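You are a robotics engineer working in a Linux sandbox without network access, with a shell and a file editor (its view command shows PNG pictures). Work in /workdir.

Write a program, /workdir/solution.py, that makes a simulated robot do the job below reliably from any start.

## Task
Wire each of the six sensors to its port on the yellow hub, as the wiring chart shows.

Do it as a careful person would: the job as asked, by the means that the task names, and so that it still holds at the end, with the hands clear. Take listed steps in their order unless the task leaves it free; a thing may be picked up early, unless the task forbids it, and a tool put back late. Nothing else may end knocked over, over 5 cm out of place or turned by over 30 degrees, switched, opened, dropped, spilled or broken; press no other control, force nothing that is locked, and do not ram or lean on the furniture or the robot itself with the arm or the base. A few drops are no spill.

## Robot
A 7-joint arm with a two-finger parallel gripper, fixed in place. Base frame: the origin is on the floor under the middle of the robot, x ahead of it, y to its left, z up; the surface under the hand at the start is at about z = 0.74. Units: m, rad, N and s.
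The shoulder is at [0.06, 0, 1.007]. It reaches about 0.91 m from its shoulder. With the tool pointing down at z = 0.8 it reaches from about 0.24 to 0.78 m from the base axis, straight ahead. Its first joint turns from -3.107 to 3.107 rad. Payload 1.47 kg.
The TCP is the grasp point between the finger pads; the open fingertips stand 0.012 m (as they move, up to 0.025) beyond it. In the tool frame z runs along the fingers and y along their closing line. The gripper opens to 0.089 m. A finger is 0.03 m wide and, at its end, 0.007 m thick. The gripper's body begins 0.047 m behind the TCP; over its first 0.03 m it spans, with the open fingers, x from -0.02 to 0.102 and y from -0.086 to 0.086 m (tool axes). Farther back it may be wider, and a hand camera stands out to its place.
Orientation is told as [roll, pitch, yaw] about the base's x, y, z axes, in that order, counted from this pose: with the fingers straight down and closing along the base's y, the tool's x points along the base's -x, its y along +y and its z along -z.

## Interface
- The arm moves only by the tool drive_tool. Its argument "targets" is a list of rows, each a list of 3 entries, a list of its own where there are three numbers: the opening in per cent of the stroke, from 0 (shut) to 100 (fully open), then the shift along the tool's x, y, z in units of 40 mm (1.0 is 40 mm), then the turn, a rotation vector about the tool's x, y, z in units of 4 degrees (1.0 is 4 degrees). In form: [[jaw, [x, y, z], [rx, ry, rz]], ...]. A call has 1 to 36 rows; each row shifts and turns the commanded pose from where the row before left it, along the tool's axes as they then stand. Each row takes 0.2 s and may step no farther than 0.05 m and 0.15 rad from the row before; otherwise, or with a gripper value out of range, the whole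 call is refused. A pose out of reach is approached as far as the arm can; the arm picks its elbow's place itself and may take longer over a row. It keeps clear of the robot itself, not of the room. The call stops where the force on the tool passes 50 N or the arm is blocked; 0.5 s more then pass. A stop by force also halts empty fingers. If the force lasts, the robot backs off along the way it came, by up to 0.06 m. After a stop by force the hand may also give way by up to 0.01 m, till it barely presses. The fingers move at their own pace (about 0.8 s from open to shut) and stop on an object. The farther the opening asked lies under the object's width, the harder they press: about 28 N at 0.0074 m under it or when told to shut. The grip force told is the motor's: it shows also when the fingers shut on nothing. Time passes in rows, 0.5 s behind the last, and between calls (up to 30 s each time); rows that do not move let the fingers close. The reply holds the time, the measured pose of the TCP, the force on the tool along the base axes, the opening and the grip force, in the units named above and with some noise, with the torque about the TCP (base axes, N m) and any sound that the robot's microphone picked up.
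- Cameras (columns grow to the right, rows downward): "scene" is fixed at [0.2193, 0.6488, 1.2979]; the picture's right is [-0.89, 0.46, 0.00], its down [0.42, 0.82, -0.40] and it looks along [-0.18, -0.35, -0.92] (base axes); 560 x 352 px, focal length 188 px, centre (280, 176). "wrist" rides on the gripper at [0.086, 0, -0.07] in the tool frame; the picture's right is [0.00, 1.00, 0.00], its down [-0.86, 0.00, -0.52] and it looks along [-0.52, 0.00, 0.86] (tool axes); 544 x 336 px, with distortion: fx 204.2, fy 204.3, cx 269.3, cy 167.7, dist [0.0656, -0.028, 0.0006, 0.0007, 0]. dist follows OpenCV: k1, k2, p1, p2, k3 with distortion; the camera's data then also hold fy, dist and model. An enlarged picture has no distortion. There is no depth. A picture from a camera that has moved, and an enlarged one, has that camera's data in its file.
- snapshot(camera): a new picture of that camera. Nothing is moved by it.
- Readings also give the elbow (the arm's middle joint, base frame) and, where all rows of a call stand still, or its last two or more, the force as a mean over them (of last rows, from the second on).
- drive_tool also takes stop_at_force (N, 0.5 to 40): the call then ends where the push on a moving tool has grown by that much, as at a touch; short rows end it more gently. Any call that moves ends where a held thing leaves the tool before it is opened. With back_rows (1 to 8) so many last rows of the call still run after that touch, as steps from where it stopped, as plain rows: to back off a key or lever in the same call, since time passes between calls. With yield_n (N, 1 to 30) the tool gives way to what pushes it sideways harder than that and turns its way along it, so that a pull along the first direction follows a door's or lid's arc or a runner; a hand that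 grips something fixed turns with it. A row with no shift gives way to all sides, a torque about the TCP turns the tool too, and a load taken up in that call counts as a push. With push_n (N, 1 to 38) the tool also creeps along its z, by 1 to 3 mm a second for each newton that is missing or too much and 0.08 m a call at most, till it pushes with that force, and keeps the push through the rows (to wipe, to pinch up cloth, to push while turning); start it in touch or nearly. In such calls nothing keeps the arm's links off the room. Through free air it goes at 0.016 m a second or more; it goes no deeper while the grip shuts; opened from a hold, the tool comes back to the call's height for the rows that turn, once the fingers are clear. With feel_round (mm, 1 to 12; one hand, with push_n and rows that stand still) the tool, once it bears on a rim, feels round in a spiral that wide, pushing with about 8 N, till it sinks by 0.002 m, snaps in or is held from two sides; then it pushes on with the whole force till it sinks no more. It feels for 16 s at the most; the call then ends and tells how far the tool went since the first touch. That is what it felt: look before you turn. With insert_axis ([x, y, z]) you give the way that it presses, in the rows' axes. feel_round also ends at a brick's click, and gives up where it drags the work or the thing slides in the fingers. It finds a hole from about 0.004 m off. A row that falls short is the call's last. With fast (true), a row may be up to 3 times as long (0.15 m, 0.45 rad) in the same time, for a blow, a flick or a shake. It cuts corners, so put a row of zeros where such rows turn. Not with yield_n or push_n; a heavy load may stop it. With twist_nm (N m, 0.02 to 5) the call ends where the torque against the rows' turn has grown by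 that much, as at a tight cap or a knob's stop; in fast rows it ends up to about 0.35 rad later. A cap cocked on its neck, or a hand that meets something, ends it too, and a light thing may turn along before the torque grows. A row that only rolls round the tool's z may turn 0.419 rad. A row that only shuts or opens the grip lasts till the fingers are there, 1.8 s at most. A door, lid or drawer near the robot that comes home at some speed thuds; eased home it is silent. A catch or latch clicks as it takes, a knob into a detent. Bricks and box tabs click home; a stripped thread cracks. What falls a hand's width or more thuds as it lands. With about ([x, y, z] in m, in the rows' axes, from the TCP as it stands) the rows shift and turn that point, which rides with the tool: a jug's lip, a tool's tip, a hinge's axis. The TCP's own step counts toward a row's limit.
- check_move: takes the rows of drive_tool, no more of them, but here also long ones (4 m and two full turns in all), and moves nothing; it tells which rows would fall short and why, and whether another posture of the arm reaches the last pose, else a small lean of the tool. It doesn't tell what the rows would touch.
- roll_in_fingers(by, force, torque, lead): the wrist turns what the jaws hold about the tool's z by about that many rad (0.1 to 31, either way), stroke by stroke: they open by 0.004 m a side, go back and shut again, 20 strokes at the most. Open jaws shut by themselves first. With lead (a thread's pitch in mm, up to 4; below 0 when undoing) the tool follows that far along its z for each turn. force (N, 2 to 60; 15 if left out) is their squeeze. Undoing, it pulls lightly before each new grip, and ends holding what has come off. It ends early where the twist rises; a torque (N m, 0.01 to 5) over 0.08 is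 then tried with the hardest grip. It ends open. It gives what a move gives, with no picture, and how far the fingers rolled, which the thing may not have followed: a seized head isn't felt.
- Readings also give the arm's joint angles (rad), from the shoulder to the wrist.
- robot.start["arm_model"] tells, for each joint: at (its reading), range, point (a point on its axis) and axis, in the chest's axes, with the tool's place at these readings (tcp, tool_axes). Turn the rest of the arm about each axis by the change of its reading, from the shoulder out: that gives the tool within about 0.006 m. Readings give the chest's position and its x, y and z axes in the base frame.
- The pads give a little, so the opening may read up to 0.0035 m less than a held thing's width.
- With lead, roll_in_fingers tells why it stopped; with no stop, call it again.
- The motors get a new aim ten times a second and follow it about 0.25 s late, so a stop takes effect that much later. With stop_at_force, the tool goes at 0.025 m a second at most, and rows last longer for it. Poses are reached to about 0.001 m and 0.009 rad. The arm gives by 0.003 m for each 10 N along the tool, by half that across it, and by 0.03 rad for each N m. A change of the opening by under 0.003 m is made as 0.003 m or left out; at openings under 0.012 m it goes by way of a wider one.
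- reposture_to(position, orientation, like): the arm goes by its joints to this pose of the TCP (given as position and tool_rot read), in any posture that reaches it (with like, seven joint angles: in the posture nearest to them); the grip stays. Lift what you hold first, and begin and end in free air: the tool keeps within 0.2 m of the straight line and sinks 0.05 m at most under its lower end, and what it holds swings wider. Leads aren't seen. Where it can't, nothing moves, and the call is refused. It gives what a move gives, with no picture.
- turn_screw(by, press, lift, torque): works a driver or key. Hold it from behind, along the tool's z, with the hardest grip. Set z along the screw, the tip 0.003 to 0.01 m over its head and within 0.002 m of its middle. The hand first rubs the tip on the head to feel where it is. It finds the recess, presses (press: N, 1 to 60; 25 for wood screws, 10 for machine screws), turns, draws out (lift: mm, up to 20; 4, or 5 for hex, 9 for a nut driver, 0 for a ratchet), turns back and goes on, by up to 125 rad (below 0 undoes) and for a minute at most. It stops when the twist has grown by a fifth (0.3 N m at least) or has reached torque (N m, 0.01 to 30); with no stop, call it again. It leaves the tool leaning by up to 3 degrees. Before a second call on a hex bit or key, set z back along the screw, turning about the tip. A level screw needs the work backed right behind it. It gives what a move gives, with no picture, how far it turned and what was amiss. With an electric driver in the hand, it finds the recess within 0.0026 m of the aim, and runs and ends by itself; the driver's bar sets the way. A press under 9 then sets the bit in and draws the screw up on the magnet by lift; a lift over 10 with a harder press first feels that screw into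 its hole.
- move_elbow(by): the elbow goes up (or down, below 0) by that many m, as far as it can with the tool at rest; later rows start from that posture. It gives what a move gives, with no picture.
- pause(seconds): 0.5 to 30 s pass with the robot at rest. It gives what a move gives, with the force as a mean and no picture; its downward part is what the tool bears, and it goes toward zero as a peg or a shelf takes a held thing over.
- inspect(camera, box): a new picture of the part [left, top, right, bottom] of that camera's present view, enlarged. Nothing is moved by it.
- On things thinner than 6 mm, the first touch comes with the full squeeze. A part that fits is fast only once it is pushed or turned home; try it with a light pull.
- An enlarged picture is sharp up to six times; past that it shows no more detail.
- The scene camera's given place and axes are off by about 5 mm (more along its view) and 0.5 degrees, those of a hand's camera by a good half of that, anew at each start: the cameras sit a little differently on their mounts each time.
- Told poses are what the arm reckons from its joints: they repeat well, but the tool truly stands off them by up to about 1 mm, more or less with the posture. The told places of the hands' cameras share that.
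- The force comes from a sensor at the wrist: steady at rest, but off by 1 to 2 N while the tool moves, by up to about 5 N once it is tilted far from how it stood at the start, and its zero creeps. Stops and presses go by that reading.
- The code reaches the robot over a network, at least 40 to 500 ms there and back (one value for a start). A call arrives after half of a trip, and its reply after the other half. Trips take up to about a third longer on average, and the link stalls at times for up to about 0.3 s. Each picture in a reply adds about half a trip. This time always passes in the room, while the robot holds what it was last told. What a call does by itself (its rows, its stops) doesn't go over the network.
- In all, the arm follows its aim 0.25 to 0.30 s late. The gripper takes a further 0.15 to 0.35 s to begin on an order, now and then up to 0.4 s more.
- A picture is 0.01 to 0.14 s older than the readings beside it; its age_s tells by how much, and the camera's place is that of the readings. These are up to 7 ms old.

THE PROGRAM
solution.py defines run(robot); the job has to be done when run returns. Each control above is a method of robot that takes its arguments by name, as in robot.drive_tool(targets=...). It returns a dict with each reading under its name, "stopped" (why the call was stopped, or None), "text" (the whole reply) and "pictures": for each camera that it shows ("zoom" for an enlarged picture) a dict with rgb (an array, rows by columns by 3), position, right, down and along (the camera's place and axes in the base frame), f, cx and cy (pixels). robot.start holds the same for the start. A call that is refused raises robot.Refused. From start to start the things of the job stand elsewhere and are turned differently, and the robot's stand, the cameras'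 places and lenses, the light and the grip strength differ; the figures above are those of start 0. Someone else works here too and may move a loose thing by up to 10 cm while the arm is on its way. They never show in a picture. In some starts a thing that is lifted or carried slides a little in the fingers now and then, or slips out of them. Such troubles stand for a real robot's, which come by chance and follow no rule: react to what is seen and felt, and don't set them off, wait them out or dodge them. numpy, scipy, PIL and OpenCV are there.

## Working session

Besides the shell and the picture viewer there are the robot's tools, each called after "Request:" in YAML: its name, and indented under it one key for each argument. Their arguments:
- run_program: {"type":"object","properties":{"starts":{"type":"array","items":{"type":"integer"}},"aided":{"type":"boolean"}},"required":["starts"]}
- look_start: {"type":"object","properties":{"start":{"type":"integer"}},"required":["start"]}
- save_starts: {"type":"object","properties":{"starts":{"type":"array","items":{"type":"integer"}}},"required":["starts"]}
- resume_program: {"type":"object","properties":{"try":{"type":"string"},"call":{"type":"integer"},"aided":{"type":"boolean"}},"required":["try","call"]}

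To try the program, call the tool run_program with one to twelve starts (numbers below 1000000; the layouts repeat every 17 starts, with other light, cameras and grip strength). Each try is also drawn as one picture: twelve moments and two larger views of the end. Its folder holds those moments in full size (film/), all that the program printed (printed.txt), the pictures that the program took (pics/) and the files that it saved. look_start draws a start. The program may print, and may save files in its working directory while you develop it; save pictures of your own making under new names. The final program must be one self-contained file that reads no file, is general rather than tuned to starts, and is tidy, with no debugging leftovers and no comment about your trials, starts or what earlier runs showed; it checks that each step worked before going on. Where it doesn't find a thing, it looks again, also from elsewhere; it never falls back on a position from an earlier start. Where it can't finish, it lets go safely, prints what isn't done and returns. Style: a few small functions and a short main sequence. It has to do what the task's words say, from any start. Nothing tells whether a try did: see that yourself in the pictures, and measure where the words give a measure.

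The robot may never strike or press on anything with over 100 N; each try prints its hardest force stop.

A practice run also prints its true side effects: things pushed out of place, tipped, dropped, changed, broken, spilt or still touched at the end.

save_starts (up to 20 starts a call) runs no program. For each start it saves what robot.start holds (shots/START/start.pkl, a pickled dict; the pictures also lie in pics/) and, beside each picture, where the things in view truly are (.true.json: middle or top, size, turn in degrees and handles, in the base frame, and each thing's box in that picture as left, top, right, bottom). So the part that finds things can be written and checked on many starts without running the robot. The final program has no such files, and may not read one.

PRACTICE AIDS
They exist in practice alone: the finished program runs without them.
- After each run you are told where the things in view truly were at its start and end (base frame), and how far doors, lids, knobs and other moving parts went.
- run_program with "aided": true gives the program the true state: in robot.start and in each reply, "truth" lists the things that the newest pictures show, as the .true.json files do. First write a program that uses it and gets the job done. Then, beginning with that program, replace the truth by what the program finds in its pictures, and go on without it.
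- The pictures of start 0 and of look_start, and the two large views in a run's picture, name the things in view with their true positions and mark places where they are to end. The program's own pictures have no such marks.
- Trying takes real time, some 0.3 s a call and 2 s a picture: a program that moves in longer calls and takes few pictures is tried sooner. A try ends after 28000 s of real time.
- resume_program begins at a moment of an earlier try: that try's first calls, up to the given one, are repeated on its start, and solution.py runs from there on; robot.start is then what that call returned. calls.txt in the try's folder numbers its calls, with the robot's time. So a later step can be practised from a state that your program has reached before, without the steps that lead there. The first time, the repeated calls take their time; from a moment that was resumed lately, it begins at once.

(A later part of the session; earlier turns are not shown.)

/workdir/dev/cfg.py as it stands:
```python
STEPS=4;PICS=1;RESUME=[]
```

View /workdir/v/b.png

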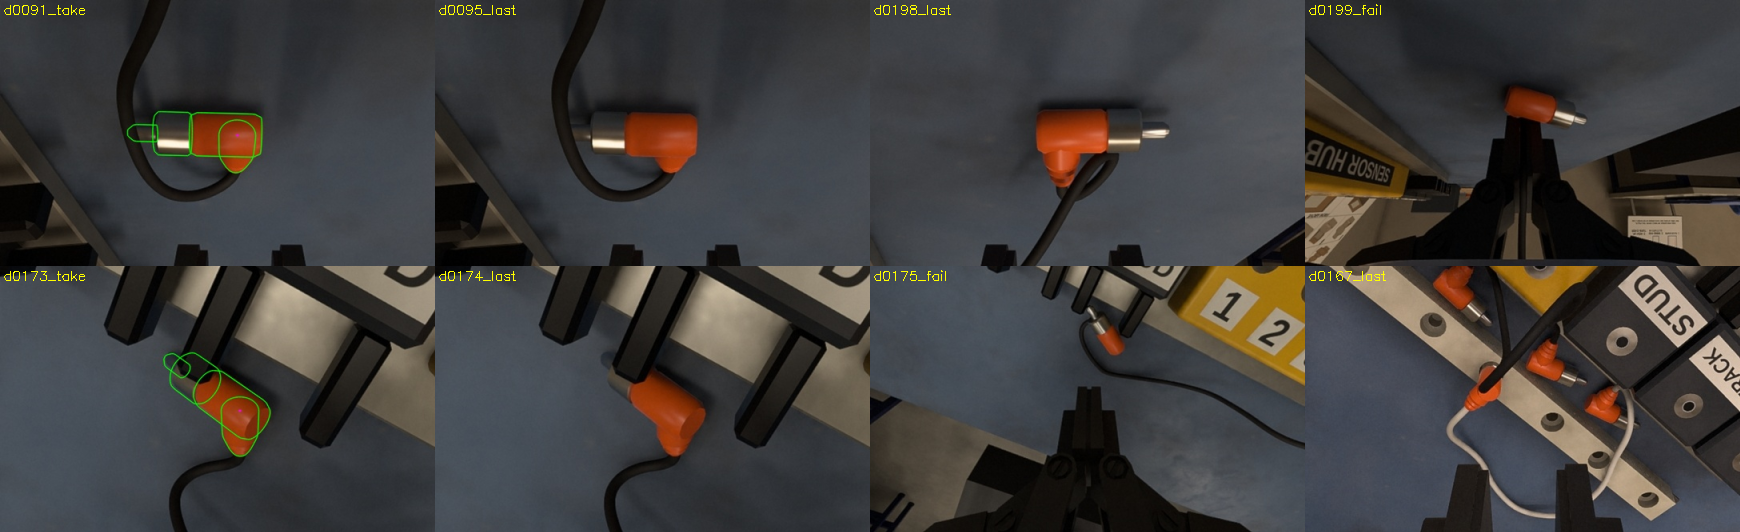

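```bash
cd /workdir; cat src/h_plan.py src/j_bench.py
```

```text
# ---------------------------------------------------------------- choosing grasps

PLUG_BALLS = np.array([[0, 0, 1, 7], [0, 0, -6, 7], [0, 0, -13, 7], [0, 0, -20, 7], [0, 0, -28, 3], [0, 0, -32.5, 3],
                       [9, 0, 0, 4.5], [13, 0, 0, 4.5], [17, 0, 0, 4]]) * MM
ROOM = np.vstack([BLOCKS, FITTINGS, TABLE - [0, 0, MM], FURNITURE])
BOOT_HOLD = PAD_HALF + 8.1 * MM


def plug_balls(plug):
    return np.c_[plug(PLUG_BALLS[:, :3]), PLUG_BALLS[:, 3]]


def box_outline(boxes):
    """Points on the edges and faces of boxes, closer together on small ones."""
    points = []
    for low, high in boxes:
        counts = np.clip(np.ceil((high - low) / (16 * MM)).astype(int) + 1, 2, 4)
        cells = grid(*[np.linspace(0, 1, count) for count in counts])
        points.append(low + cells[((cells == 0) | (cells == 1)).sum(1) >= 2] * (high - low))
    return np.vstack(points)


def room_clearance(places, turns, opening):
    """How far the hand stays from the fixed things at each of some poses."""
    points = (places[:, None] + box_outline(hand_boxes(opening)) @ turns.transpose(0, 2, 1)).astype(np.float32)
    near = [box for box in ROOM if (box[0] < points.max((0, 1)) + 0.01).all() and (box[1] > points.min((0, 1)) - 0.01).all()]
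    return box_distance(points, np.array(near, np.float32)).min(1)


def touched(places, turns, boxes, balls):
    """For each pose of the hand and each ball, how much the ball is in the way of some boxes on the hand (0 to 1)."""
    local = ((balls[None, :, :3] - places[:, None]) @ turns).astype(np.float32)
    return np.clip((balls[:, 3] + 1.5 * MM - box_distance(local, boxes.astype(np.float32))) / (3 * MM), 0, 1)


class Scene:
    """The plugs and leads that a round of views shows."""

    def __init__(self, views, plugs, leads):
        self.views, self.plugs, self.leads = views, plugs, leads

    def without(self, lead, kept=None):
        """The scene as it is once a lead has been taken up, but for one plug that may be kept."""
        plugs = [plug for plug in self.plugs if plug is kept or plug not in lead.plugs]
        return Scene(self.views, plugs, [other for other in self.leads if other is not lead])

    def obstacles(self, near, reach, without=None, skipped=()):
        """Balls for the plugs and cords round a place, with a weight that tells how bad it is to touch each."""
        balls = [np.c_[plug_balls(plug), np.full(len(PLUG_BALLS), 2.0)] for plug in self.plugs if plug is not without]
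        for lead in self.leads:
            sure = np.convolve(lead.clarity, np.ones(5) / 5, "same") > 0.1
            sure[list(skipped) if lead is without else []] = False
            balls.append(np.c_[lead.cord[sure], np.tile([CORD_RADIUS, 0.35], (sure.sum(), 1))])
        balls = np.vstack(balls + [np.zeros((0, 5))])
        return balls[norm(balls[:, :3] - near) < reach]


class Grasp:
    """A pose and an opening from which the fingers close on a plug, or on the cord at one of its points."""

    def __init__(self, cost, hand, opening, width, plug=None, index=None):
        self.cost, self.hand, self.opening, self.width, self.plug, self.index = cost, hand, opening, width, plug, index


def best_hand(arm, hands, costs, opening, balls, foreign):
    """The cheapest of some poses of the hand that is in reach and free, with its cost."""
    places, turns = np.array([hand.p for hand in hands]), np.array([hand.R for hand in hands])
    lean = np.arccos(np.clip(-turns[:, 2, 2], -1, 1))
    costs = np.where(lean < 0.8, costs + 1.2 * lean ** 2, np.inf)
    free = np.isfinite(costs)
    if free.any():
        costs[free] = np.where(room_clearance(places[free], turns[free], opening) > 1.5 * MM, costs[free], np.inf)
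    free = np.nonzero(np.isfinite(costs))[0]
    jaws = np.array([[[-PAD_HALF, -opening / 2, -45 * MM], [PAD_HALF, opening / 2, TIP_Z]]])
    costs[free] += touched(places[free], turns[free], hand_boxes(opening), balls) @ balls[:, 4]
    costs[free] += touched(places[free], turns[free], jaws, foreign) @ foreign[:, 4]
    for k in np.argsort(costs)[:len(free)]:
        if costs[k] < 6 and arm.reaches(hands[k], hands[k].moved(-0.06 * hands[k].R[:, 2])):
            return costs[k], hands[k]
    return np.inf, None


def hand_on(thing, roll, pitch, held_at):
    """The hand turned against a thing from the straight hold, so that the thing's origin is at a place in the tool frame."""
    R = thing.R @ turn(EX * roll) @ DOWN @ turn(EY * pitch)
    return Pose(thing.p - R @ held_at, R)


def plug_grasp(arm, scene, lead, plug):
    """The best grasp from which a plug can be put in: by its body if it stands, else by its boot."""
    balls = scene.obstacles(plug.p, 0.17, plug)
    foreign = balls[(cdist(balls[:, :3], lead.cord).min(1) > 0.1 * MM) | (norm(balls[:, :3] - plug(BOOT_END)) > 0.03)]
    from_above = np.arctan2(-plug.R[2, 1], plug.R[2, 2])
    grasps = []
    for opening in (15 * MM, 22 * MM):
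        hands, costs = [], []
        for lean, pitch, depth in grid([0, -0.15, 0.15, -0.35, 0.35, -0.6, 0.6], np.linspace(-0.45, 0.45, 7), [8, 6.2, 5, 4, 3.2, 2.5]):
            roll = wrap(from_above + lean)
            if abs(roll) < 1.95:
                hands.append(hand_on(plug, roll, pitch, [BOOT_HOLD, 0, TIP_Z - (depth - 13 * np.sin(pitch)) * MM]))
                costs.append(0.3 + 2 * pitch ** 2 + 0.07 * max(0, 6.2 - depth) ** 2 + 0.3 * (opening < 0.02) + max(0, abs(roll) - 1.6))
        if hands:
            grasps.append(Grasp(*best_hand(arm, hands, np.array(costs), opening, balls, foreign), opening, 8 * MM, plug))
    for opening in (21 * MM, 28 * MM) if plug.R[2, 2] > 0.4 else ():
        choices = grid([0, -0.25, 0.25], np.linspace(-0.45, 0.45, 7), [0, 8, -8], [12, 6])
        hands = [hand_on(plug, roll, pitch, [x * MM, 0, TIP_Z - depth * MM]) for roll, pitch, x, depth in choices]
        costs = choices ** 2 @ [8, 2, 0.003, -0.004] + 0.58 + 0.3 * (opening < 0.025)
        grasps.append(Grasp(*best_hand(arm, hands, costs, opening, balls, foreign), opening, 13.8 * MM, plug))
    return min(grasps, key=lambda grasp: grasp.cost, default=Grasp(np.inf, None, 0, 0))


def cord_grasp(arm, scene, lead, wish):
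    """The best pinch on a cord; wish gives a cost for each of its points."""
    best, opening = Grasp(np.inf, None, 0, 0), 16 * MM
    sure = np.convolve(lead.clarity, np.ones(5) / 5, "same")
    wish = wish + 3 * np.clip(0.5 - sure, 0, 1) + 0.3 * np.clip(6 - box_distance(lead.cord, SOLIDS) / MM, 0, 4)
    for k in sorted(range(4, len(lead.cord) - 4, 2), key=lambda k: wish[k]):
        along = unit(lead.cord[k + 2] - lead.cord[k - 2])
        if wish[k] + 0.2 > best.cost or abs(along[2]) > 0.75 or sure[k] < 0.25:
            continue
        hands, costs = [], []
        for side, roll, pitch, depth in grid([1, -1], [0, -0.3, 0.3], [0, -0.3, 0.3, -0.6, 0.6], [7, 4, 2, 1]):
            spot = Pose(lead.cord[k], axes_from(EZ, side * along))
            hands.append(hand_on(spot, roll, pitch, [-np.sign(pitch) * 11 * MM * (depth < 5), 0, TIP_Z - depth * MM]))
            costs.append(wish[k] + along[2] ** 2 + 0.06 * max(0, 5 - depth) ** 2)
        balls = scene.obstacles(lead.cord[k], 0.17)
        foreign = scene.obstacles(lead.cord[k], 0.06, lead, range(max(0, k - 5), min(len(lead.cord), k + 6)))
        grasp = Grasp(*best_hand(arm, hands, np.array(costs), opening, balls, foreign), opening, 2 * CORD_RADIUS, index=k)
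        best = min(best, grasp, key=lambda g: g.cost)
    return best


# ---------------------------------------------------------------- choosing places

# Points on the top edges of the board's walls, with x pointing away from the wall.
WALLS = ([Pose([20 * MM, y * MM, TOP], np.eye(3)) for y in np.r_[-100:101:20, (SENSORS[:, 1:2] / MM + [-14, 14]).ravel()]]
         + [Pose([-50 * MM, y * MM, TOP], turn(EZ * np.pi)) for y in range(-100, 101, 20)]
         + [Pose([-12 * MM, side * 302 * MM, TOP], turn(EZ * side * np.pi / 2)) for side in (1, -1)])
PIN_BALL, PIN_RADIUS = 32.5 * MM, 2.7 * MM
TETHER = 0.265
LANE = -0.165


def cord_root(plug):
    """Where the cord has left a plug's boot and is free to bend."""
    return plug([35 * MM, 0, 0])


def stretch(plug, anchor):
    """How much of the tether it takes to join a plug to an anchor."""
    way = anchor - cord_root(plug)
    return norm(way) + 8 * MM * angle_between(plug.R[:, 0], way)


def brushed(plugs, balls):
    """How much each ball is in the way of a plug that goes through some poses (0 to 1)."""
    own = np.vstack([plug_balls(plug) for plug in plugs])
    gaps = cdist(balls[:, :3], own[:, :3]) - own[:, 3] - balls[:, 3:4]
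    return np.clip((1.5 * MM - gaps.min(1)) / (3 * MM), 0, 1)


def path_cost(hands, plugs, opening, balls):
    """How bad it is to take the hand and the plug in it through some poses."""
    places, turns = np.array([hand.p for hand in hands]), np.array([hand.R for hand in hands])
    if room_clearance(places, turns, opening).min() < MM:
        return np.inf
    balls = balls[norm(balls[:, :3] - places[0]) < 0.2]
    return (touched(places, turns, hand_boxes(opening), balls).max(0) + 2 * brushed(plugs, balls)) @ balls[:, 4]


def held_roll(held):
    """How far a held plug's pin is turned about the boot, away from along the fingers."""
    return np.arctan2(held.R[2, 1], -held.R[2, 2])


def roll_path(held, wall):
    """Poses of the hand and the plug that turn the pin down against a wall."""
    roll = held_roll(held)
    start = max(0.45, np.pi / 2 - abs(roll))

    def plug_at(rise, slope):
        depth = np.interp(rise, [0.45, 1.0], [11, 4.5]) * MM
        place = [PIN_RADIUS + PIN_BALL * np.cos(rise), 0, PIN_BALL * np.sin(rise) - depth]
        return wall @ Pose(place, axes_from([np.cos(slope), 0, np.sin(slope)], -np.sign(roll) * EY))

    rises, slopes = np.linspace(start, np.pi / 2, 9), np.linspace(start, np.pi / 2 - abs(roll), 9)
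    return [plug_at(rise, slope) @ held.inverse() for rise, slope in zip(rises, slopes)], [plug_at(rise, rise) for rise in rises]


def best_wall(arm, balls, held, socket, anchor):
    """The freest piece of wall near a socket at which to turn the held plug; None if its pin points down already."""
    if abs(held_roll(held)) < 0.3:
        return None
    costs = []
    for wall in WALLS:
        hands, plugs = (poses[::2] for poses in roll_path(held, wall))
        above = [[pose.moved(EZ * rise) for pose in (poses[0], poses[-1]) for rise in (0.02, 0.04)] for poses in (hands, plugs)]
        costs.append(6 * norm(wall.p - SOCKETS[socket]) + path_cost(hands + above[0], plugs + above[1], 8 * MM, balls))
        if anchor is not None:
            costs[-1] += 300 * max(0, max(stretch(plug, anchor) for plug in plugs) - TETHER + 0.02)
    for k in np.argsort(costs):
        if costs[k] < 15 and arm.reaches(*roll_path(held, WALLS[k])[0][::8]):
            return WALLS[k]
    raise Setback("there is no free wall to turn the plug at")


def plug_over(socket, heading, gap):
    """An upright plug with its pin's tip so far above a socket; at heading 0 its boot points at the robot."""
    return Pose(SOCKETS[socket] - PIN_TIP + gap * EZ, turn(EZ * (np.pi + heading)))


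def best_heading(arm, balls, held, socket, partner):
    """The way for a plug's boot to point: to the robot's side, a little to the other end, and clear of the rest."""
    wish = np.sign(SOCKETS[socket, 1] - SOCKETS[partner, 1]) * (0.15 if socket < 6 else 0.45)
    wish *= norm(SOCKETS[socket] - SOCKETS[partner]) > 0.15
    headings, costs = wish + np.arange(-6, 7) * 0.15, []
    for heading in headings:
        plugs = [plug_over(socket, heading, gap) for gap in (-9 * MM, 5 * MM, 25 * MM)]
        hands = [plug @ held.inverse() for plug in plugs]
        costs.append(3 * (heading - wish) ** 2 + path_cost(hands, plugs, 18 * MM, balls) if arm.reaches(hands[0]) else np.inf)
    return headings[np.argmin(costs)]


def crowding(places, balls, reach):
    """How much lies within some reach of each place, seen from above."""
    return np.clip(1 - cdist(places[:, :2], balls[:, :2]) / reach, 0, 1) @ balls[:, 4]


def landing_spot(balls, stops, partner):
    """A free place on the robot's side for a loose plug, from which its cord just reaches some stops."""
    spots = grid(LANE + np.array([-0.03, -0.015, 0]), np.arange(-0.4, 0.41, 0.02), [0])
    slack = cdist(spots, stops).max(1) - 0.35
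    costs = crowding(spots, balls, 0.08) + (slack / 0.03) ** 2 + 5 * norm(spots - SOCKETS[partner]) + 10 * np.abs(spots[:, 0] - LANE + 0.015)
    return spots[costs.argmin()]


def best_lane(balls, tail, near, anchor, tether):
    """Start and end of a free stretch of table on the robot's side along which to lay a cord's tail."""
    lanes = grid(LANE + np.array([-0.02, 0, 0.02]), np.arange(-0.42, 0.43, 0.03), [1, -1])
    starts = lanes * [1, 1, 0]
    ends = starts + np.outer(lanes[:, 2], EY) * 0.9 * tail
    costs = sum(crowding(starts + (ends - starts) * share, balls, 0.08) for share in np.linspace(0, 1, 5))
    costs += 2 * norm(starts - near) + 10 * np.abs(starts[:, 0] - LANE) + 100 * np.maximum(np.abs(ends[:, 1]) - 0.38, 0)
    if anchor is not None:
        costs += 60 * (np.maximum(norm(ends - anchor) - tether, 0) + np.maximum(norm(starts - anchor) - tether, 0))
    return starts[costs.argmin()], ends[costs.argmin()]


# ---------------------------------------------------------------- looking at the bench

CLEAR = 0.17
# Places for the camera, each with the x at which it looks and the pitch of the hand.
STANDPOINTS = np.array([(0, y, 0.03, 0.45) for y in (-0.33, -0.11, 0.11, 0.33)]
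                       + [(0.18, y, 0.16, 0.45) for y in (-0.37, -0.19, 0, 0.19, 0.37)]
                       + [(-0.06, y, -0.135, 0.1) for y in (-0.24, 0, 0.24)]
                       + [(-0.15, y, -0.145, 0.25) for y in (-0.36, -0.12, 0.12, 0.36)])


class Bench:
    """The arm and its camera at the board, and what is known of the job."""

    def __init__(self, robot):
        self.robot, self.arm = robot, Arm(robot)
        self.eyes = Eyes(robot, self.arm)
        self.white, self.wiring = None, []
        self.seated, self.failures = {}, []
        self.rest = None

    def stand_at(self, eye, spin=0.0, pitch=0.45, roll=0.0):
        """Bring the camera to a place, or as near to it as the arm reaches."""
        outward = unit((eye - self.arm.frame.inverse().p) * [1, 1, 0])
        for shift, more_spin, more_pitch in grid(sorted(np.arange(-0.25, 0.15, 0.025), key=abs), [0, 0.5, -0.5], [0, 0.2, -0.2]):
            R = turn(EZ * (np.pi + spin + more_spin)) @ DOWN @ turn(EY * (pitch + more_pitch)) @ turn(EX * roll)
            pose = Pose(eye + shift * outward - R @ self.eyes.seat.p, R)
            if self.arm.reaches(pose):
                self.arm.travel(pose, CLEAR)
                return self.arm.raise_elbow()

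    def look_round(self, interest=None):
        """Views from all standpoints, or from those that show some places of interest."""
        left = [stand for stand in STANDPOINTS if interest is None
                or ((np.abs(interest[:, 0] - stand[2]) < 0.14) & (np.abs(interest[:, 1] - stand[1]) < 0.28)).any()]
        self.arm.jaw, views = FULL_OPENING, []
        while left:
            x, y, aim, pitch = left.pop(norm(np.array(left)[:, :2] - self.arm.pose.p[:2]).argmin())
            self.stand_at(np.array([x, y, 0.29]), pitch=pitch)
            views += [self.eyes.look_at([aim, np.clip(y + side, -0.32, 0.32), 0], 1.7) for side in (-0.13, 0.13)]
        return views

    def settle_in(self):
        """Find the board and how the camera sits on the hand; gives the views taken for that."""
        self.arm.frame = find_board(View(self.robot.start["pictures"]["scene"]))[0]
        self.arm.jaw = FULL_OPENING
        self.stand_at(np.array([0.1, 0, 0.38]), pitch=0.3)
        self.arm.frame = find_board(self.eyes.look_at([0.05, 0, 0], 1.05).placed(ORIGIN, ORIGIN))[0]
        views = []
        for side in (-1, 1):
            self.stand_at(np.array([0.06, 0.1 * side, 0.28]), 1.3 * side, -0.1, -0.25 * side)
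            views += [self.eyes.look_at([0.03, side * y, 0.03], 2.2) for y in (0.07, -0.06)]
        views += self.look_round(HOLES)
        self.arm.frame, self.eyes.mount = calibrate(views, self.arm.frame)
        self.white = label_white(views)
        return views

    def learn_wiring(self, board_views):
        for eye, spin in (([0.02, 0, 0.42], 3.0), ([-0.03, 0.05, 0.46], -2.9), ([0, -0.05, 0.38], 2.8)):
            self.stand_at(np.array(eye), spin, -0.8)
            try:
                self.wiring = read_chart(self.eyes.look_at(CHART([0, -0.14, 0]), 1.1), board_views)
                return
            except Setback as setback:
                print("Looking again:", setback)
        raise Setback("the chart could not be read")

    def scene_in(self, views):
        known = list(self.seated.values())
        plugs = known + find_plugs(views, known)
        return Scene(views, plugs, find_leads(views, self.white, plugs))
```

```bash
cd /workdir; cat src/k_act.py src/l_job.py dev/main.py
```

```text
# ---------------------------------------------------------------- taking hold

def close_looks(bench, hover, target):
    """Two views of a target, the second from the pose above the grasp."""
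    arm, views = bench.arm, []
    asides = [hover.moved(side * 0.05 * hover.R[:, 1] + 0.02 * EZ) for side in (1, -1)]
    asides = [pose for pose in asides if arm.reaches(pose)]
    for pose in sorted(asides, key=lambda pose: -pose.p[0])[:1] + [hover]:
        if not arm.travel(pose, 0 if views else CLEAR):
            raise Setback("the hand was stopped on its way")
        views.append(bench.eyes.look_at(target, 3))
    return views


def cord_shift(bench, views, lead, index):
    """How far a piece of cord lies from where it was traced."""
    piece = lead.cord[max(0, index - 3):index + 4]
    frame = axes_from(piece[-1] - piece[0], EZ)
    shifts = grid(np.arange(-6, 6.1, 0.5), np.arange(-6, 6.1, 0.5), [0]) * MM @ frame.T
    field = CordField(views, stack([solid_depth(view, ()) for view in views]), bench.white, lead.colour)
    merit = field((shifts[:, None] + piece).reshape(-1, 3)).reshape(len(shifts), -1).mean(1)
    if merit.max() < 0.1:
        raise Setback("the cord is not where it was")
    good = merit > merit.max() - 0.1
    return shifts[good][norm(shifts[good]).argmin()]


def take(bench, scene, lead, grasp):
    """Look closely, go down and close on a plug or a cord; gives its pose in the hand."""
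    arm, hand = bench.arm, grasp.hand
    arm.jaw = grasp.opening
    target = lead.cord[grasp.index] if grasp.plug is None else grasp.plug([0, 0, -0.008])
    views = close_looks(bench, hand.moved(-0.06 * hand.R[:, 2]), target)
    if grasp.plug is None:
        shift = cord_shift(bench, views, lead, grasp.index)
        thing, hand = Pose(target + shift, hand.R), hand.moved(shift)
    else:
        thing = refine_plug(grasp.plug, views, [p for p in scene.plugs if p is not grasp.plug])[0]
        if orange_share(thing, views) < 0.55 or norm(thing.p - grasp.plug.p) > 6 * MM:
            raise Setback("the plug is not where it was")
        yaw = np.cross(grasp.plug.R[:, 0], thing.R[:, 0]) @ hand.R[:, 2]
        hand = hand.turned(hand.R[:, 2] * yaw, grasp.plug.p).moved(thing.p - grasp.plug.p)
    lowest = hand(box_outline(finger_boxes(grasp.opening)))[:, 2].min()
    hand = hand.moved(EZ * max(0, 0.4 * MM - lowest))
    if not arm.move(hand.moved(-0.05 * hand.R[:, 2]), hand, stop_at_force=6):
        if hand.local(arm.pose.p)[2] < -2.5 * MM:
            raise Setback("the fingers met something")
    arm.grip(0)
    bench.rest = arm.pose
    if abs(arm.opening - grasp.width) > 2.5 * MM:
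        raise Setback("the fingers did not close on the thing")
    return arm.pose.inverse() @ thing


def let_go(bench):
    arm, bench.rest = bench.arm, None
    arm.grip(arm.opening + 10 * MM)
    arm.shift(-0.06 * arm.pose.R[:, 2])


# ---------------------------------------------------------------- carrying

def carry(arm, *goals):
    """Move what is held through some poses, stopping if its cord pulls."""
    width = arm.opening
    done = arm.move(*arm.route(*goals), stop_at_force=7)
    if arm.opening < 0.6 * width:
        raise Setback("the thing slipped out")
    if not done:
        raise Setback("the cord caught")


def tethered(poses, anchor, tether):
    """Poses drawn in to where a cord from an anchor, if there is one, lets the hand go."""
    if anchor is None:
        return poses
    return [pose.moved(unit(anchor - pose.p) * max(0, norm(anchor - pose.p) - tether)) for pose in poses]


def lift_free(arm, end, tail, R, anchor=None, tether=0.0):
    """Lift what is held till the tail of its cord, which ends at a place, hangs free."""
    here = arm.pose
    poses = [upright(here.p, min(0.15, tail + 0.05), here.R), upright([min(end[0], 0.1), end[1]], tail + 0.11, R)]
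    carry(arm, here.moved(-0.04 * here.R[:, 2]), *map(arm.within_reach, tethered(poses, anchor, tether)))


def land(arm, spot, tail, goal, anchor=None, tether=0.0):
    """Set the end of the hanging tail down at a spot, and pay the cord out on the way to a goal."""
    middle = upright(spot + 0.6 * (goal.p - spot), max(0.6 * tail, goal.p[2]), goal.R)
    poses = tethered([upright(spot, tail + 0.11, goal.R), upright(spot, 0.78 * tail, goal.R), middle, goal], anchor, tether)
    carry(arm, *map(arm.within_reach, poses))


def put_down(bench):
    """After a setback: set down what is held at its place of rest, and take the hand clear."""
    arm, rest = bench.arm, bench.rest
    if rest is not None and arm.opening > 1.5 * MM:
        if norm(arm.pose.p - rest.p) > 5 * MM:
            height = min(0.12, max(arm.pose.p[2], rest.p[2] + 0.04) + 0.5 * norm((arm.pose.p - rest.p)[:2]))
            arm.travel(rest.moved(EZ * 0.045), height, stop_at_force=10)
            arm.shift(-0.043 * EZ, stop_at_force=3)
        let_go(bench)
    elif arm.pose.p[2] < CLEAR - 0.05:
        arm.grip(max(arm.jaw, 12 * MM))
        arm.shift(-0.05 * arm.pose.R[:, 2])
    bench.rest = None


# ---------------------------------------------------------------- putting a plug in

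def roll_upright(arm, held, wall):
    """Roll the held plug in the fingers till its pin points down; gives its new pose in the hand."""
    hands, plugs = roll_path(held, wall)
    away = wall.R[:, 0]
    carry(arm, hands[0].moved(6 * MM * away + 0.04 * EZ), hands[0].moved(6 * MM * away))
    turned = arm.move(*hands, stop_at_force=14)
    held = arm.pose.inverse() @ plugs[-1]
    arm.shift(5 * MM * away + 0.01 * EZ)
    if not turned:
        raise Setback("the plug did not turn")
    return held


def measure_held(bench, held):
    """The pose of the held plug in the hand, from a close view."""
    hand, by_boot = bench.arm.pose, bench.arm.opening < 11 * MM
    view = bench.eyes.look_at((hand @ held)([0, 0, -0.012]), 4)
    guess, fits = hand @ held, []
    belief = guess, hand.R, [0.002, 0.0005, 0.002, 0.3 if by_boot else 0.05, 0.3, 0.03]
    for roll, pitch in grid([0, -0.2, 0.2] if by_boot else [0], [0, -0.2, 0.2]):
        fits.append(fit_edges(guess.turned(hand.R @ [roll, pitch, 0], guess.p), [view], SEARCHES, belief))
    plug, found = max(fits, key=lambda fit: fit[1])
    if found < 0.45:
        raise Setback("the plug is not seen in the hand")
    return hand.inverse() @ plug


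def line_up(bench, held, socket, heading):
    """Bring the held plug's pin just over a socket; gives the plug's pose in the hand."""
    for gap in (15 * MM, 4 * MM, 4 * MM, 4 * MM):
        carry(bench.arm, plug_over(socket, heading, gap) @ held.inverse())
        before, held = held, measure_held(bench, held)
        if norm(before(PIN_TIP) - held(PIN_TIP)) < MM and gap < 5 * MM:
            break
    return held


def press(arm, ready):
    """Press straight down from a pose, harder and harder, and ease off again; True if it clicked."""
    arm.move(ready)
    idle, clicked, sent = arm.force[2], False, 0.0
    while not clicked and arm.force[2] - idle < 24 and sent < 0.04 and ready.p[2] - arm.pose.p[2] < 0.015:
        arm.move(ready.moved(EZ * (arm.pose.p[2] - ready.p[2] - 5 * MM)), step=2.5 * MM)
        clicked, sent = "snap" in arm.reply["text"], sent + 5 * MM
    arm.shift(EZ * max(0, arm.force[2] - idle) * 0.5 * MM)
    return clicked


def push_in(bench, held, socket, heading):
    """Push the held plug into a socket till it clicks."""
    arm = bench.arm
    for _ in range(3):
        held = line_up(bench, held, socket, heading)
        ready = plug_over(socket, heading, 3 * MM) @ held.inverse()
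        if press(arm, ready):
            bench.seated[socket] = plug_over(socket, heading, -9 * MM)
            return let_go(bench)
        carry(arm, ready.moved(0.01 * EZ))
    raise Setback("the plug did not click in")


# ---------------------------------------------------------------- the steps of the job

TAIL = CORD_LENGTH + 0.035


def plug_in(bench, scene, lead, grasp, socket, partner):
    """Take a plug and put it into a socket; gives the places where its lead should then lie."""
    arm, balls = bench.arm, scene.without(lead, bench.seated.get(partner)).obstacles(SOCKETS[socket], 1)
    anchor = cord_root(bench.seated[partner]) if partner in bench.seated else None
    held = take(bench, scene, lead, grasp)
    wall = best_wall(arm, balls, held, socket, anchor)
    first = plug_over(socket, 0, 0) @ held.inverse() if wall is None else roll_path(held, wall)[0][0]
    over, places = upright(first.p, 0.15, first.R), [SOCKETS[socket], SOCKETS[partner]]
    if anchor is None:
        spot = landing_spot(balls, [first.p, SOCKETS[socket] + SEATED * EZ], partner)
        lift_free(arm, lead.cord[-1 if grasp.plug is lead.plugs[0] else 0], TAIL, over.R)
        bench.rest = arm.within_reach(upright([LANE, spot[1] - 0.2 * np.sign(spot[1])], 0.028, over.R))
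        land(arm, spot, TAIL, over)
        places.append(spot)
    else:
        here = arm.pose
        poses = [here.moved(-0.04 * here.R[:, 2]), upright(here.p, 0.15, here.R), over]
        carry(arm, *tethered(poses, anchor, max(TETHER - 0.015, norm(here.p - anchor) - 0.01)))
    if wall is not None:
        held = roll_upright(arm, held, wall)
    heading = best_heading(arm, balls, held, socket, partner)
    above = plug_over(socket, heading, 0.055) @ held.inverse()
    carry(arm, *tethered([arm.pose.moved(EZ * max(0, above.p[2] - arm.pose.p[2])), above], anchor, TETHER))
    push_in(bench, held, socket, heading)
    return np.array(places)


def lay_out(bench, scene, lead, grasp, anchor):
    """Pinch a cord and lay its loose end flat on the free table; gives the places where it should then lie."""
    arm, lengths = bench.arm, np.array([grasp.index, len(lead.cord) - 1 - grasp.index]) * CORD_STEP
    end = lengths.argmax() if anchor is None else norm(lead.cord[[0, -1]] - anchor).argmax()
    tail, tether = lengths[end] + 0.035, lengths[1 - end] - 0.035
    start, finish = best_lane(scene.without(lead).obstacles(np.zeros(3), 1), tail, lead.cord[-end], anchor, tether)
    trailing = np.sign((lead.cord[grasp.index + 4 * end - 2] - lead.cord[grasp.index]) @ grasp.hand.R[:, 0])
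    goal = Pose(finish + 0.047 * EZ, axes_from(-EZ, trailing * (start - finish)))
    take(bench, scene, lead, grasp)
    lift_free(arm, lead.cord[-end], tail, goal.R, anchor, tether)
    bench.rest = arm.within_reach(tethered([goal], anchor, tether)[0])
    land(arm, start, tail, goal, anchor, tether)
    let_go(bench)
    return np.array([start, finish])


# ---------------------------------------------------------------- choosing the next step

def lead_balls(lead):
    return Scene([], lead.plugs, [lead]).obstacles(np.zeros(3), 1)


def cover(scene, lead):
    """How many other leads lie on a lead."""
    own, count = lead_balls(lead), 0
    for other in scene.leads:
        balls = lead_balls(other)
        i, j = np.nonzero(cdist(own[:, :2], balls[:, :2]) < own[:, 3:4] + balls[:, 3] + MM)
        count += other is not lead and (balls[j, 2] > own[i, 2]).any()
    return count


def in_the_way(balls, pair):
    """How much some balls lie on a pair of sockets, or where the lead between them is to run."""
    low, high = np.sort(SOCKETS[list(pair), 1])
    between = (balls[:, 0] < 0.01) & (balls[:, 1] > low - 0.03) & (balls[:, 1] < high + 0.03)
    return 0.3 * between.sum() + 10 * any(brushed([plug_over(s, 0, gap) for gap in (-9 * MM, 15 * MM)], balls).any() for s in pair)


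def mistrust(bench, place):
    return 1.5 * sum(norm(place - failure) < 0.02 for failure in bench.failures)


def best_grasp(bench, scene, lead, plugs, wish):
    """The best grasp on one of some plugs of a lead, or else on its cord."""
    grasps = [plug_grasp(bench.arm, scene, lead, plug) for plug in plugs]
    for grasp, plug in zip(grasps, plugs):
        grasp.cost += mistrust(bench, plug.p)
    if min([grasp.cost for grasp in grasps] + [np.inf]) > 2.5:
        grasps.append(cord_grasp(bench.arm, scene, lead, 2.5 + wish + [mistrust(bench, point) for point in lead.cord]))
    return min(grasps, key=lambda grasp: grasp.cost)


def finish_lead(bench, scene, socket, partner):
    """The grasp for the loose end of the lead that is in the partner socket."""
    fixed = bench.seated[partner]
    lead = next((lead for lead in scene.leads if fixed in lead.plugs), None)
    if lead is None:
        raise Setback("the cord of a seated plug is not seen")
    loose = [plug for plug in lead.plugs if plug not in bench.seated.values() and lead.clarity.mean() > 0.45]
    from_end = np.arange(len(lead.cord))[::-1 if lead.plugs[0] is fixed else 1]
    return lead, best_grasp(bench, scene, lead, loose, 0.004 * (from_end - 10) ** 2), socket, partner


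def begin_lead(bench, scene, pairs):
    """The free lead that is best taken next, with its grasp and the sockets for it."""
    free = [lead for lead in scene.leads if not any(plug in bench.seated.values() for plug in lead.plugs)]
    options = []
    for lead in free:
        others = np.vstack([lead_balls(other) for other in free if other is not lead] + [np.zeros((0, 5))])
        costs = [in_the_way(others, pair) + 4 * (norm(np.subtract(*SOCKETS[list(pair)])) < 0.15) + 5 * abs(SOCKETS[pair[0], 1])
                 for pair in pairs]
        on_board = min(3.0, 0.2 * (lead.cord[:, 0] < 0.015).sum())
        doubt = 3 * (len(lead.plugs) < 2) + 4 * max(0, 0.5 - lead.clarity.mean())
        options.append((min(costs) + 2 * cover(scene, lead) + doubt - on_board, lead, pairs[np.argmin(costs)]))
    best = np.inf, None
    for cost, lead, (sensor, port) in sorted(options, key=lambda option: option[0]):
        if cost < best[0] - 0.5:
            from_end = np.minimum(np.arange(len(lead.cord)), np.arange(len(lead.cord))[::-1])
            grasp = best_grasp(bench, scene, lead, lead.plugs, 0.03 * np.abs(from_end - 12))
            best = min(best, (cost + grasp.cost, (lead, grasp, port, sensor)), key=lambda option: option[0])
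    if best[1] is None:
        raise Setback("no loose lead can be taken")
    return best[1]


def next_step(bench, scene):
    """Do what brings the job on; gives the places to look at afterwards."""
    halves = [(a, b) for pair in bench.wiring for a, b in (pair, pair[::-1]) if b in bench.seated and a not in bench.seated]
    pairs = [pair for pair in bench.wiring if not set(pair) & set(bench.seated)]
    lead, grasp, socket, partner = finish_lead(bench, scene, *halves[0]) if halves else begin_lead(bench, scene, pairs)
    if grasp.hand is None:
        raise Setback("the loose end cannot be taken")
    bench.failures.append(lead.cord[grasp.index] if grasp.plug is None else grasp.plug.p)
    if grasp.plug is None:
        places = lay_out(bench, scene, lead, grasp, cord_root(bench.seated[partner]) if halves else None)
    else:
        places = plug_in(bench, scene, lead, grasp, socket, partner)
    bench.failures.pop()
    return np.vstack([places, SOCKETS[[socket, partner]]]) if (socket in bench.seated) != (partner in bench.seated) else None


def wire_up(bench, views):
    for _ in range(45):
        if len(bench.seated) == len(SOCKETS):
            break
        try:
            interest = next_step(bench, bench.scene_in(views))
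        except Setback as setback:
            print("Looking again:", setback)
            put_down(bench)
            interest = None
        views = bench.look_round(interest)
    return views

exec(open('/workdir/dev/cfg.py').read())
B=[None]
class Enough(BaseException): pass
def N(): return B[0].robot.n
def keep(name,im): cv2.imwrite('d%04d_%s.jpg'%(N(),name),im)
def scene_pic(name,point=None,zoom=3):
    b=B[0];v=View(b.robot.start['pictures']['scene']).placed(b.arm.frame,ORIGIN)
    c=v.project(b.arm.pose.p if point is None else point);h=np.array([280,176])/zoom;c=np.clip(c,h,np.array([560,352])-h)
    keep(name,b.robot.inspect(camera='scene',box=np.r_[c-h,c+h].tolist())['pictures']['zoom']['rgb'][:,:,::-1])
def wrapf(name,before=None,after=None):
    f=globals()[name]
    def g(*a,**k):
        if before: before(*a,**k)
        r=f(*a,**k)
        if after: after(r,*a,**k)
        return r
    globals()[name]=g
_look=Eyes.look_at;LAST=[]
def look(s,*a): v=_look(s,*a);LAST[:]=LAST[-1:]+[v];return v
Eyes.look_at=look
mm=lambda p:np.round(np.asarray(p)*1e3).astype(int).tolist()
STEP=[0]
def b_step(bench,scene):
    save(bench,scene);STEP[0]+=1
    LOG('== call',N(),'t=%.0f'%bench.robot.t,'real %.0f'%(time.time()-T0),'seated',sorted(bench.seated),'views',len(scene.views),'plugs',len(scene.plugs),' '.join('%s%d:%.2f'%(COLOURS[l.colour][0],len(l.plugs),l.clarity.mean()) for l in scene.leads))
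    if STEP[0]>STEPS: raise Enough()
wrapf('next_step',b_step)
def b_take(bench,scene,lead,g): LOG(' take',COLOURS[lead.colour],'cord %d'%g.index if g.plug is None else 'plug w%.0f roll %.2f'%(g.width*1e3,held_roll(g.hand.inverse()@g.plug)),'cost %.1f'%g.cost,'at',mm(g.hand.p),'z',g.hand.R[:,2].round(2))
def a_take(r,bench,scene,lead,g): keep('take',draw(LAST[-1],[] if g.plug is None else [bench.arm.pose@r],pts=(bench.arm.pose@r).p[None]))
wrapf('take',b_take,a_take)
wrapf('lift_free',None,lambda r,arm,end,tail,*a:(scene_pic('hang',arm.pose.p-EZ*tail*.6,2) if PICS else 0))
wrapf('land',lambda arm,spot,tail,goal,*a:LOG(' land',N(),mm(spot),'->',mm(goal.p)))
def b_roll(arm,held,wall): LOG(' roll',N(),'wall',mm(wall.p[:2]),'roll %.2f'%held_roll(held))
wrapf('roll_upright',b_roll)
wrapf('push_in',lambda b,h,s,hd:LOG(' push',N(),'socket',s,'heading %.2f'%hd))
_fit=fit_edges;FITS=[]
def fit_edges(*a): r=_fit(*a);FITS.append(r);return r
_meas=measure_held
def measure_held(bench,held):
    FITS.clear()
    try: return _meas(bench,held)
    finally:
        p,f=max(FITS,key=lambda t:t[1]);h=bench.arm.pose.inverse()@p
        LOG('  held',N(),'found %.2f'%f,'tip moved',((h(PIN_TIP)-held(PIN_TIP))*1e3).round(1),'roll %.2f pitch %.2f'%(held_roll(h),h.R[2,0]),'open %.1f'%(bench.arm.opening*1e3))
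        keep('held',draw(LAST[-1],[p]))
def b_put(bench):
    import sys
    LOG(' SETBACK',N(),sys.exc_info()[1],'at',mm(bench.arm.pose.p),'F',bench.arm.force.round(1),'open %.1f'%(bench.arm.opening*1e3))
    if LAST: keep('last',draw(LAST[-1]))
    keep('fail',draw(bench.eyes.look_at(bench.arm.pose.p,1.3)));scene_pic('fail')
wrapf('put_down',b_put)
def run(robot):
    global T0
    T0=time.time()
    try:
        if RESUME:
            key=min(RESUME,key=lambda k:abs(pickle.load(open('/workdir/runs/%s/st%04d.pkl'%k,'rb')).get('t',0)-robot.start['t']))
            bench,scene=restore(robot,*key);B[0]=bench;views=scene.views
        else:
            B[0]=bench=Bench(Counted(robot));views=bench.settle_in()
            bench.learn_wiring(views);LOG('wiring',bench.wiring,bench.wiring==[(6,1),(7,3),(8,0),(9,5),(10,2),(11,4)]);keep('chart',draw(LAST[-1]))
        views=wire_up(bench,views);save(bench,bench.scene_in(views))
    except Enough: pass
    except Exception:
        import traceback;LOG(traceback.format_exc());print('EXC')
    print('seated',len(B[0].seated),'steps',STEP[0],'t %.0f real %.0f'%(B[0].robot.t,time.time()-T0))
```

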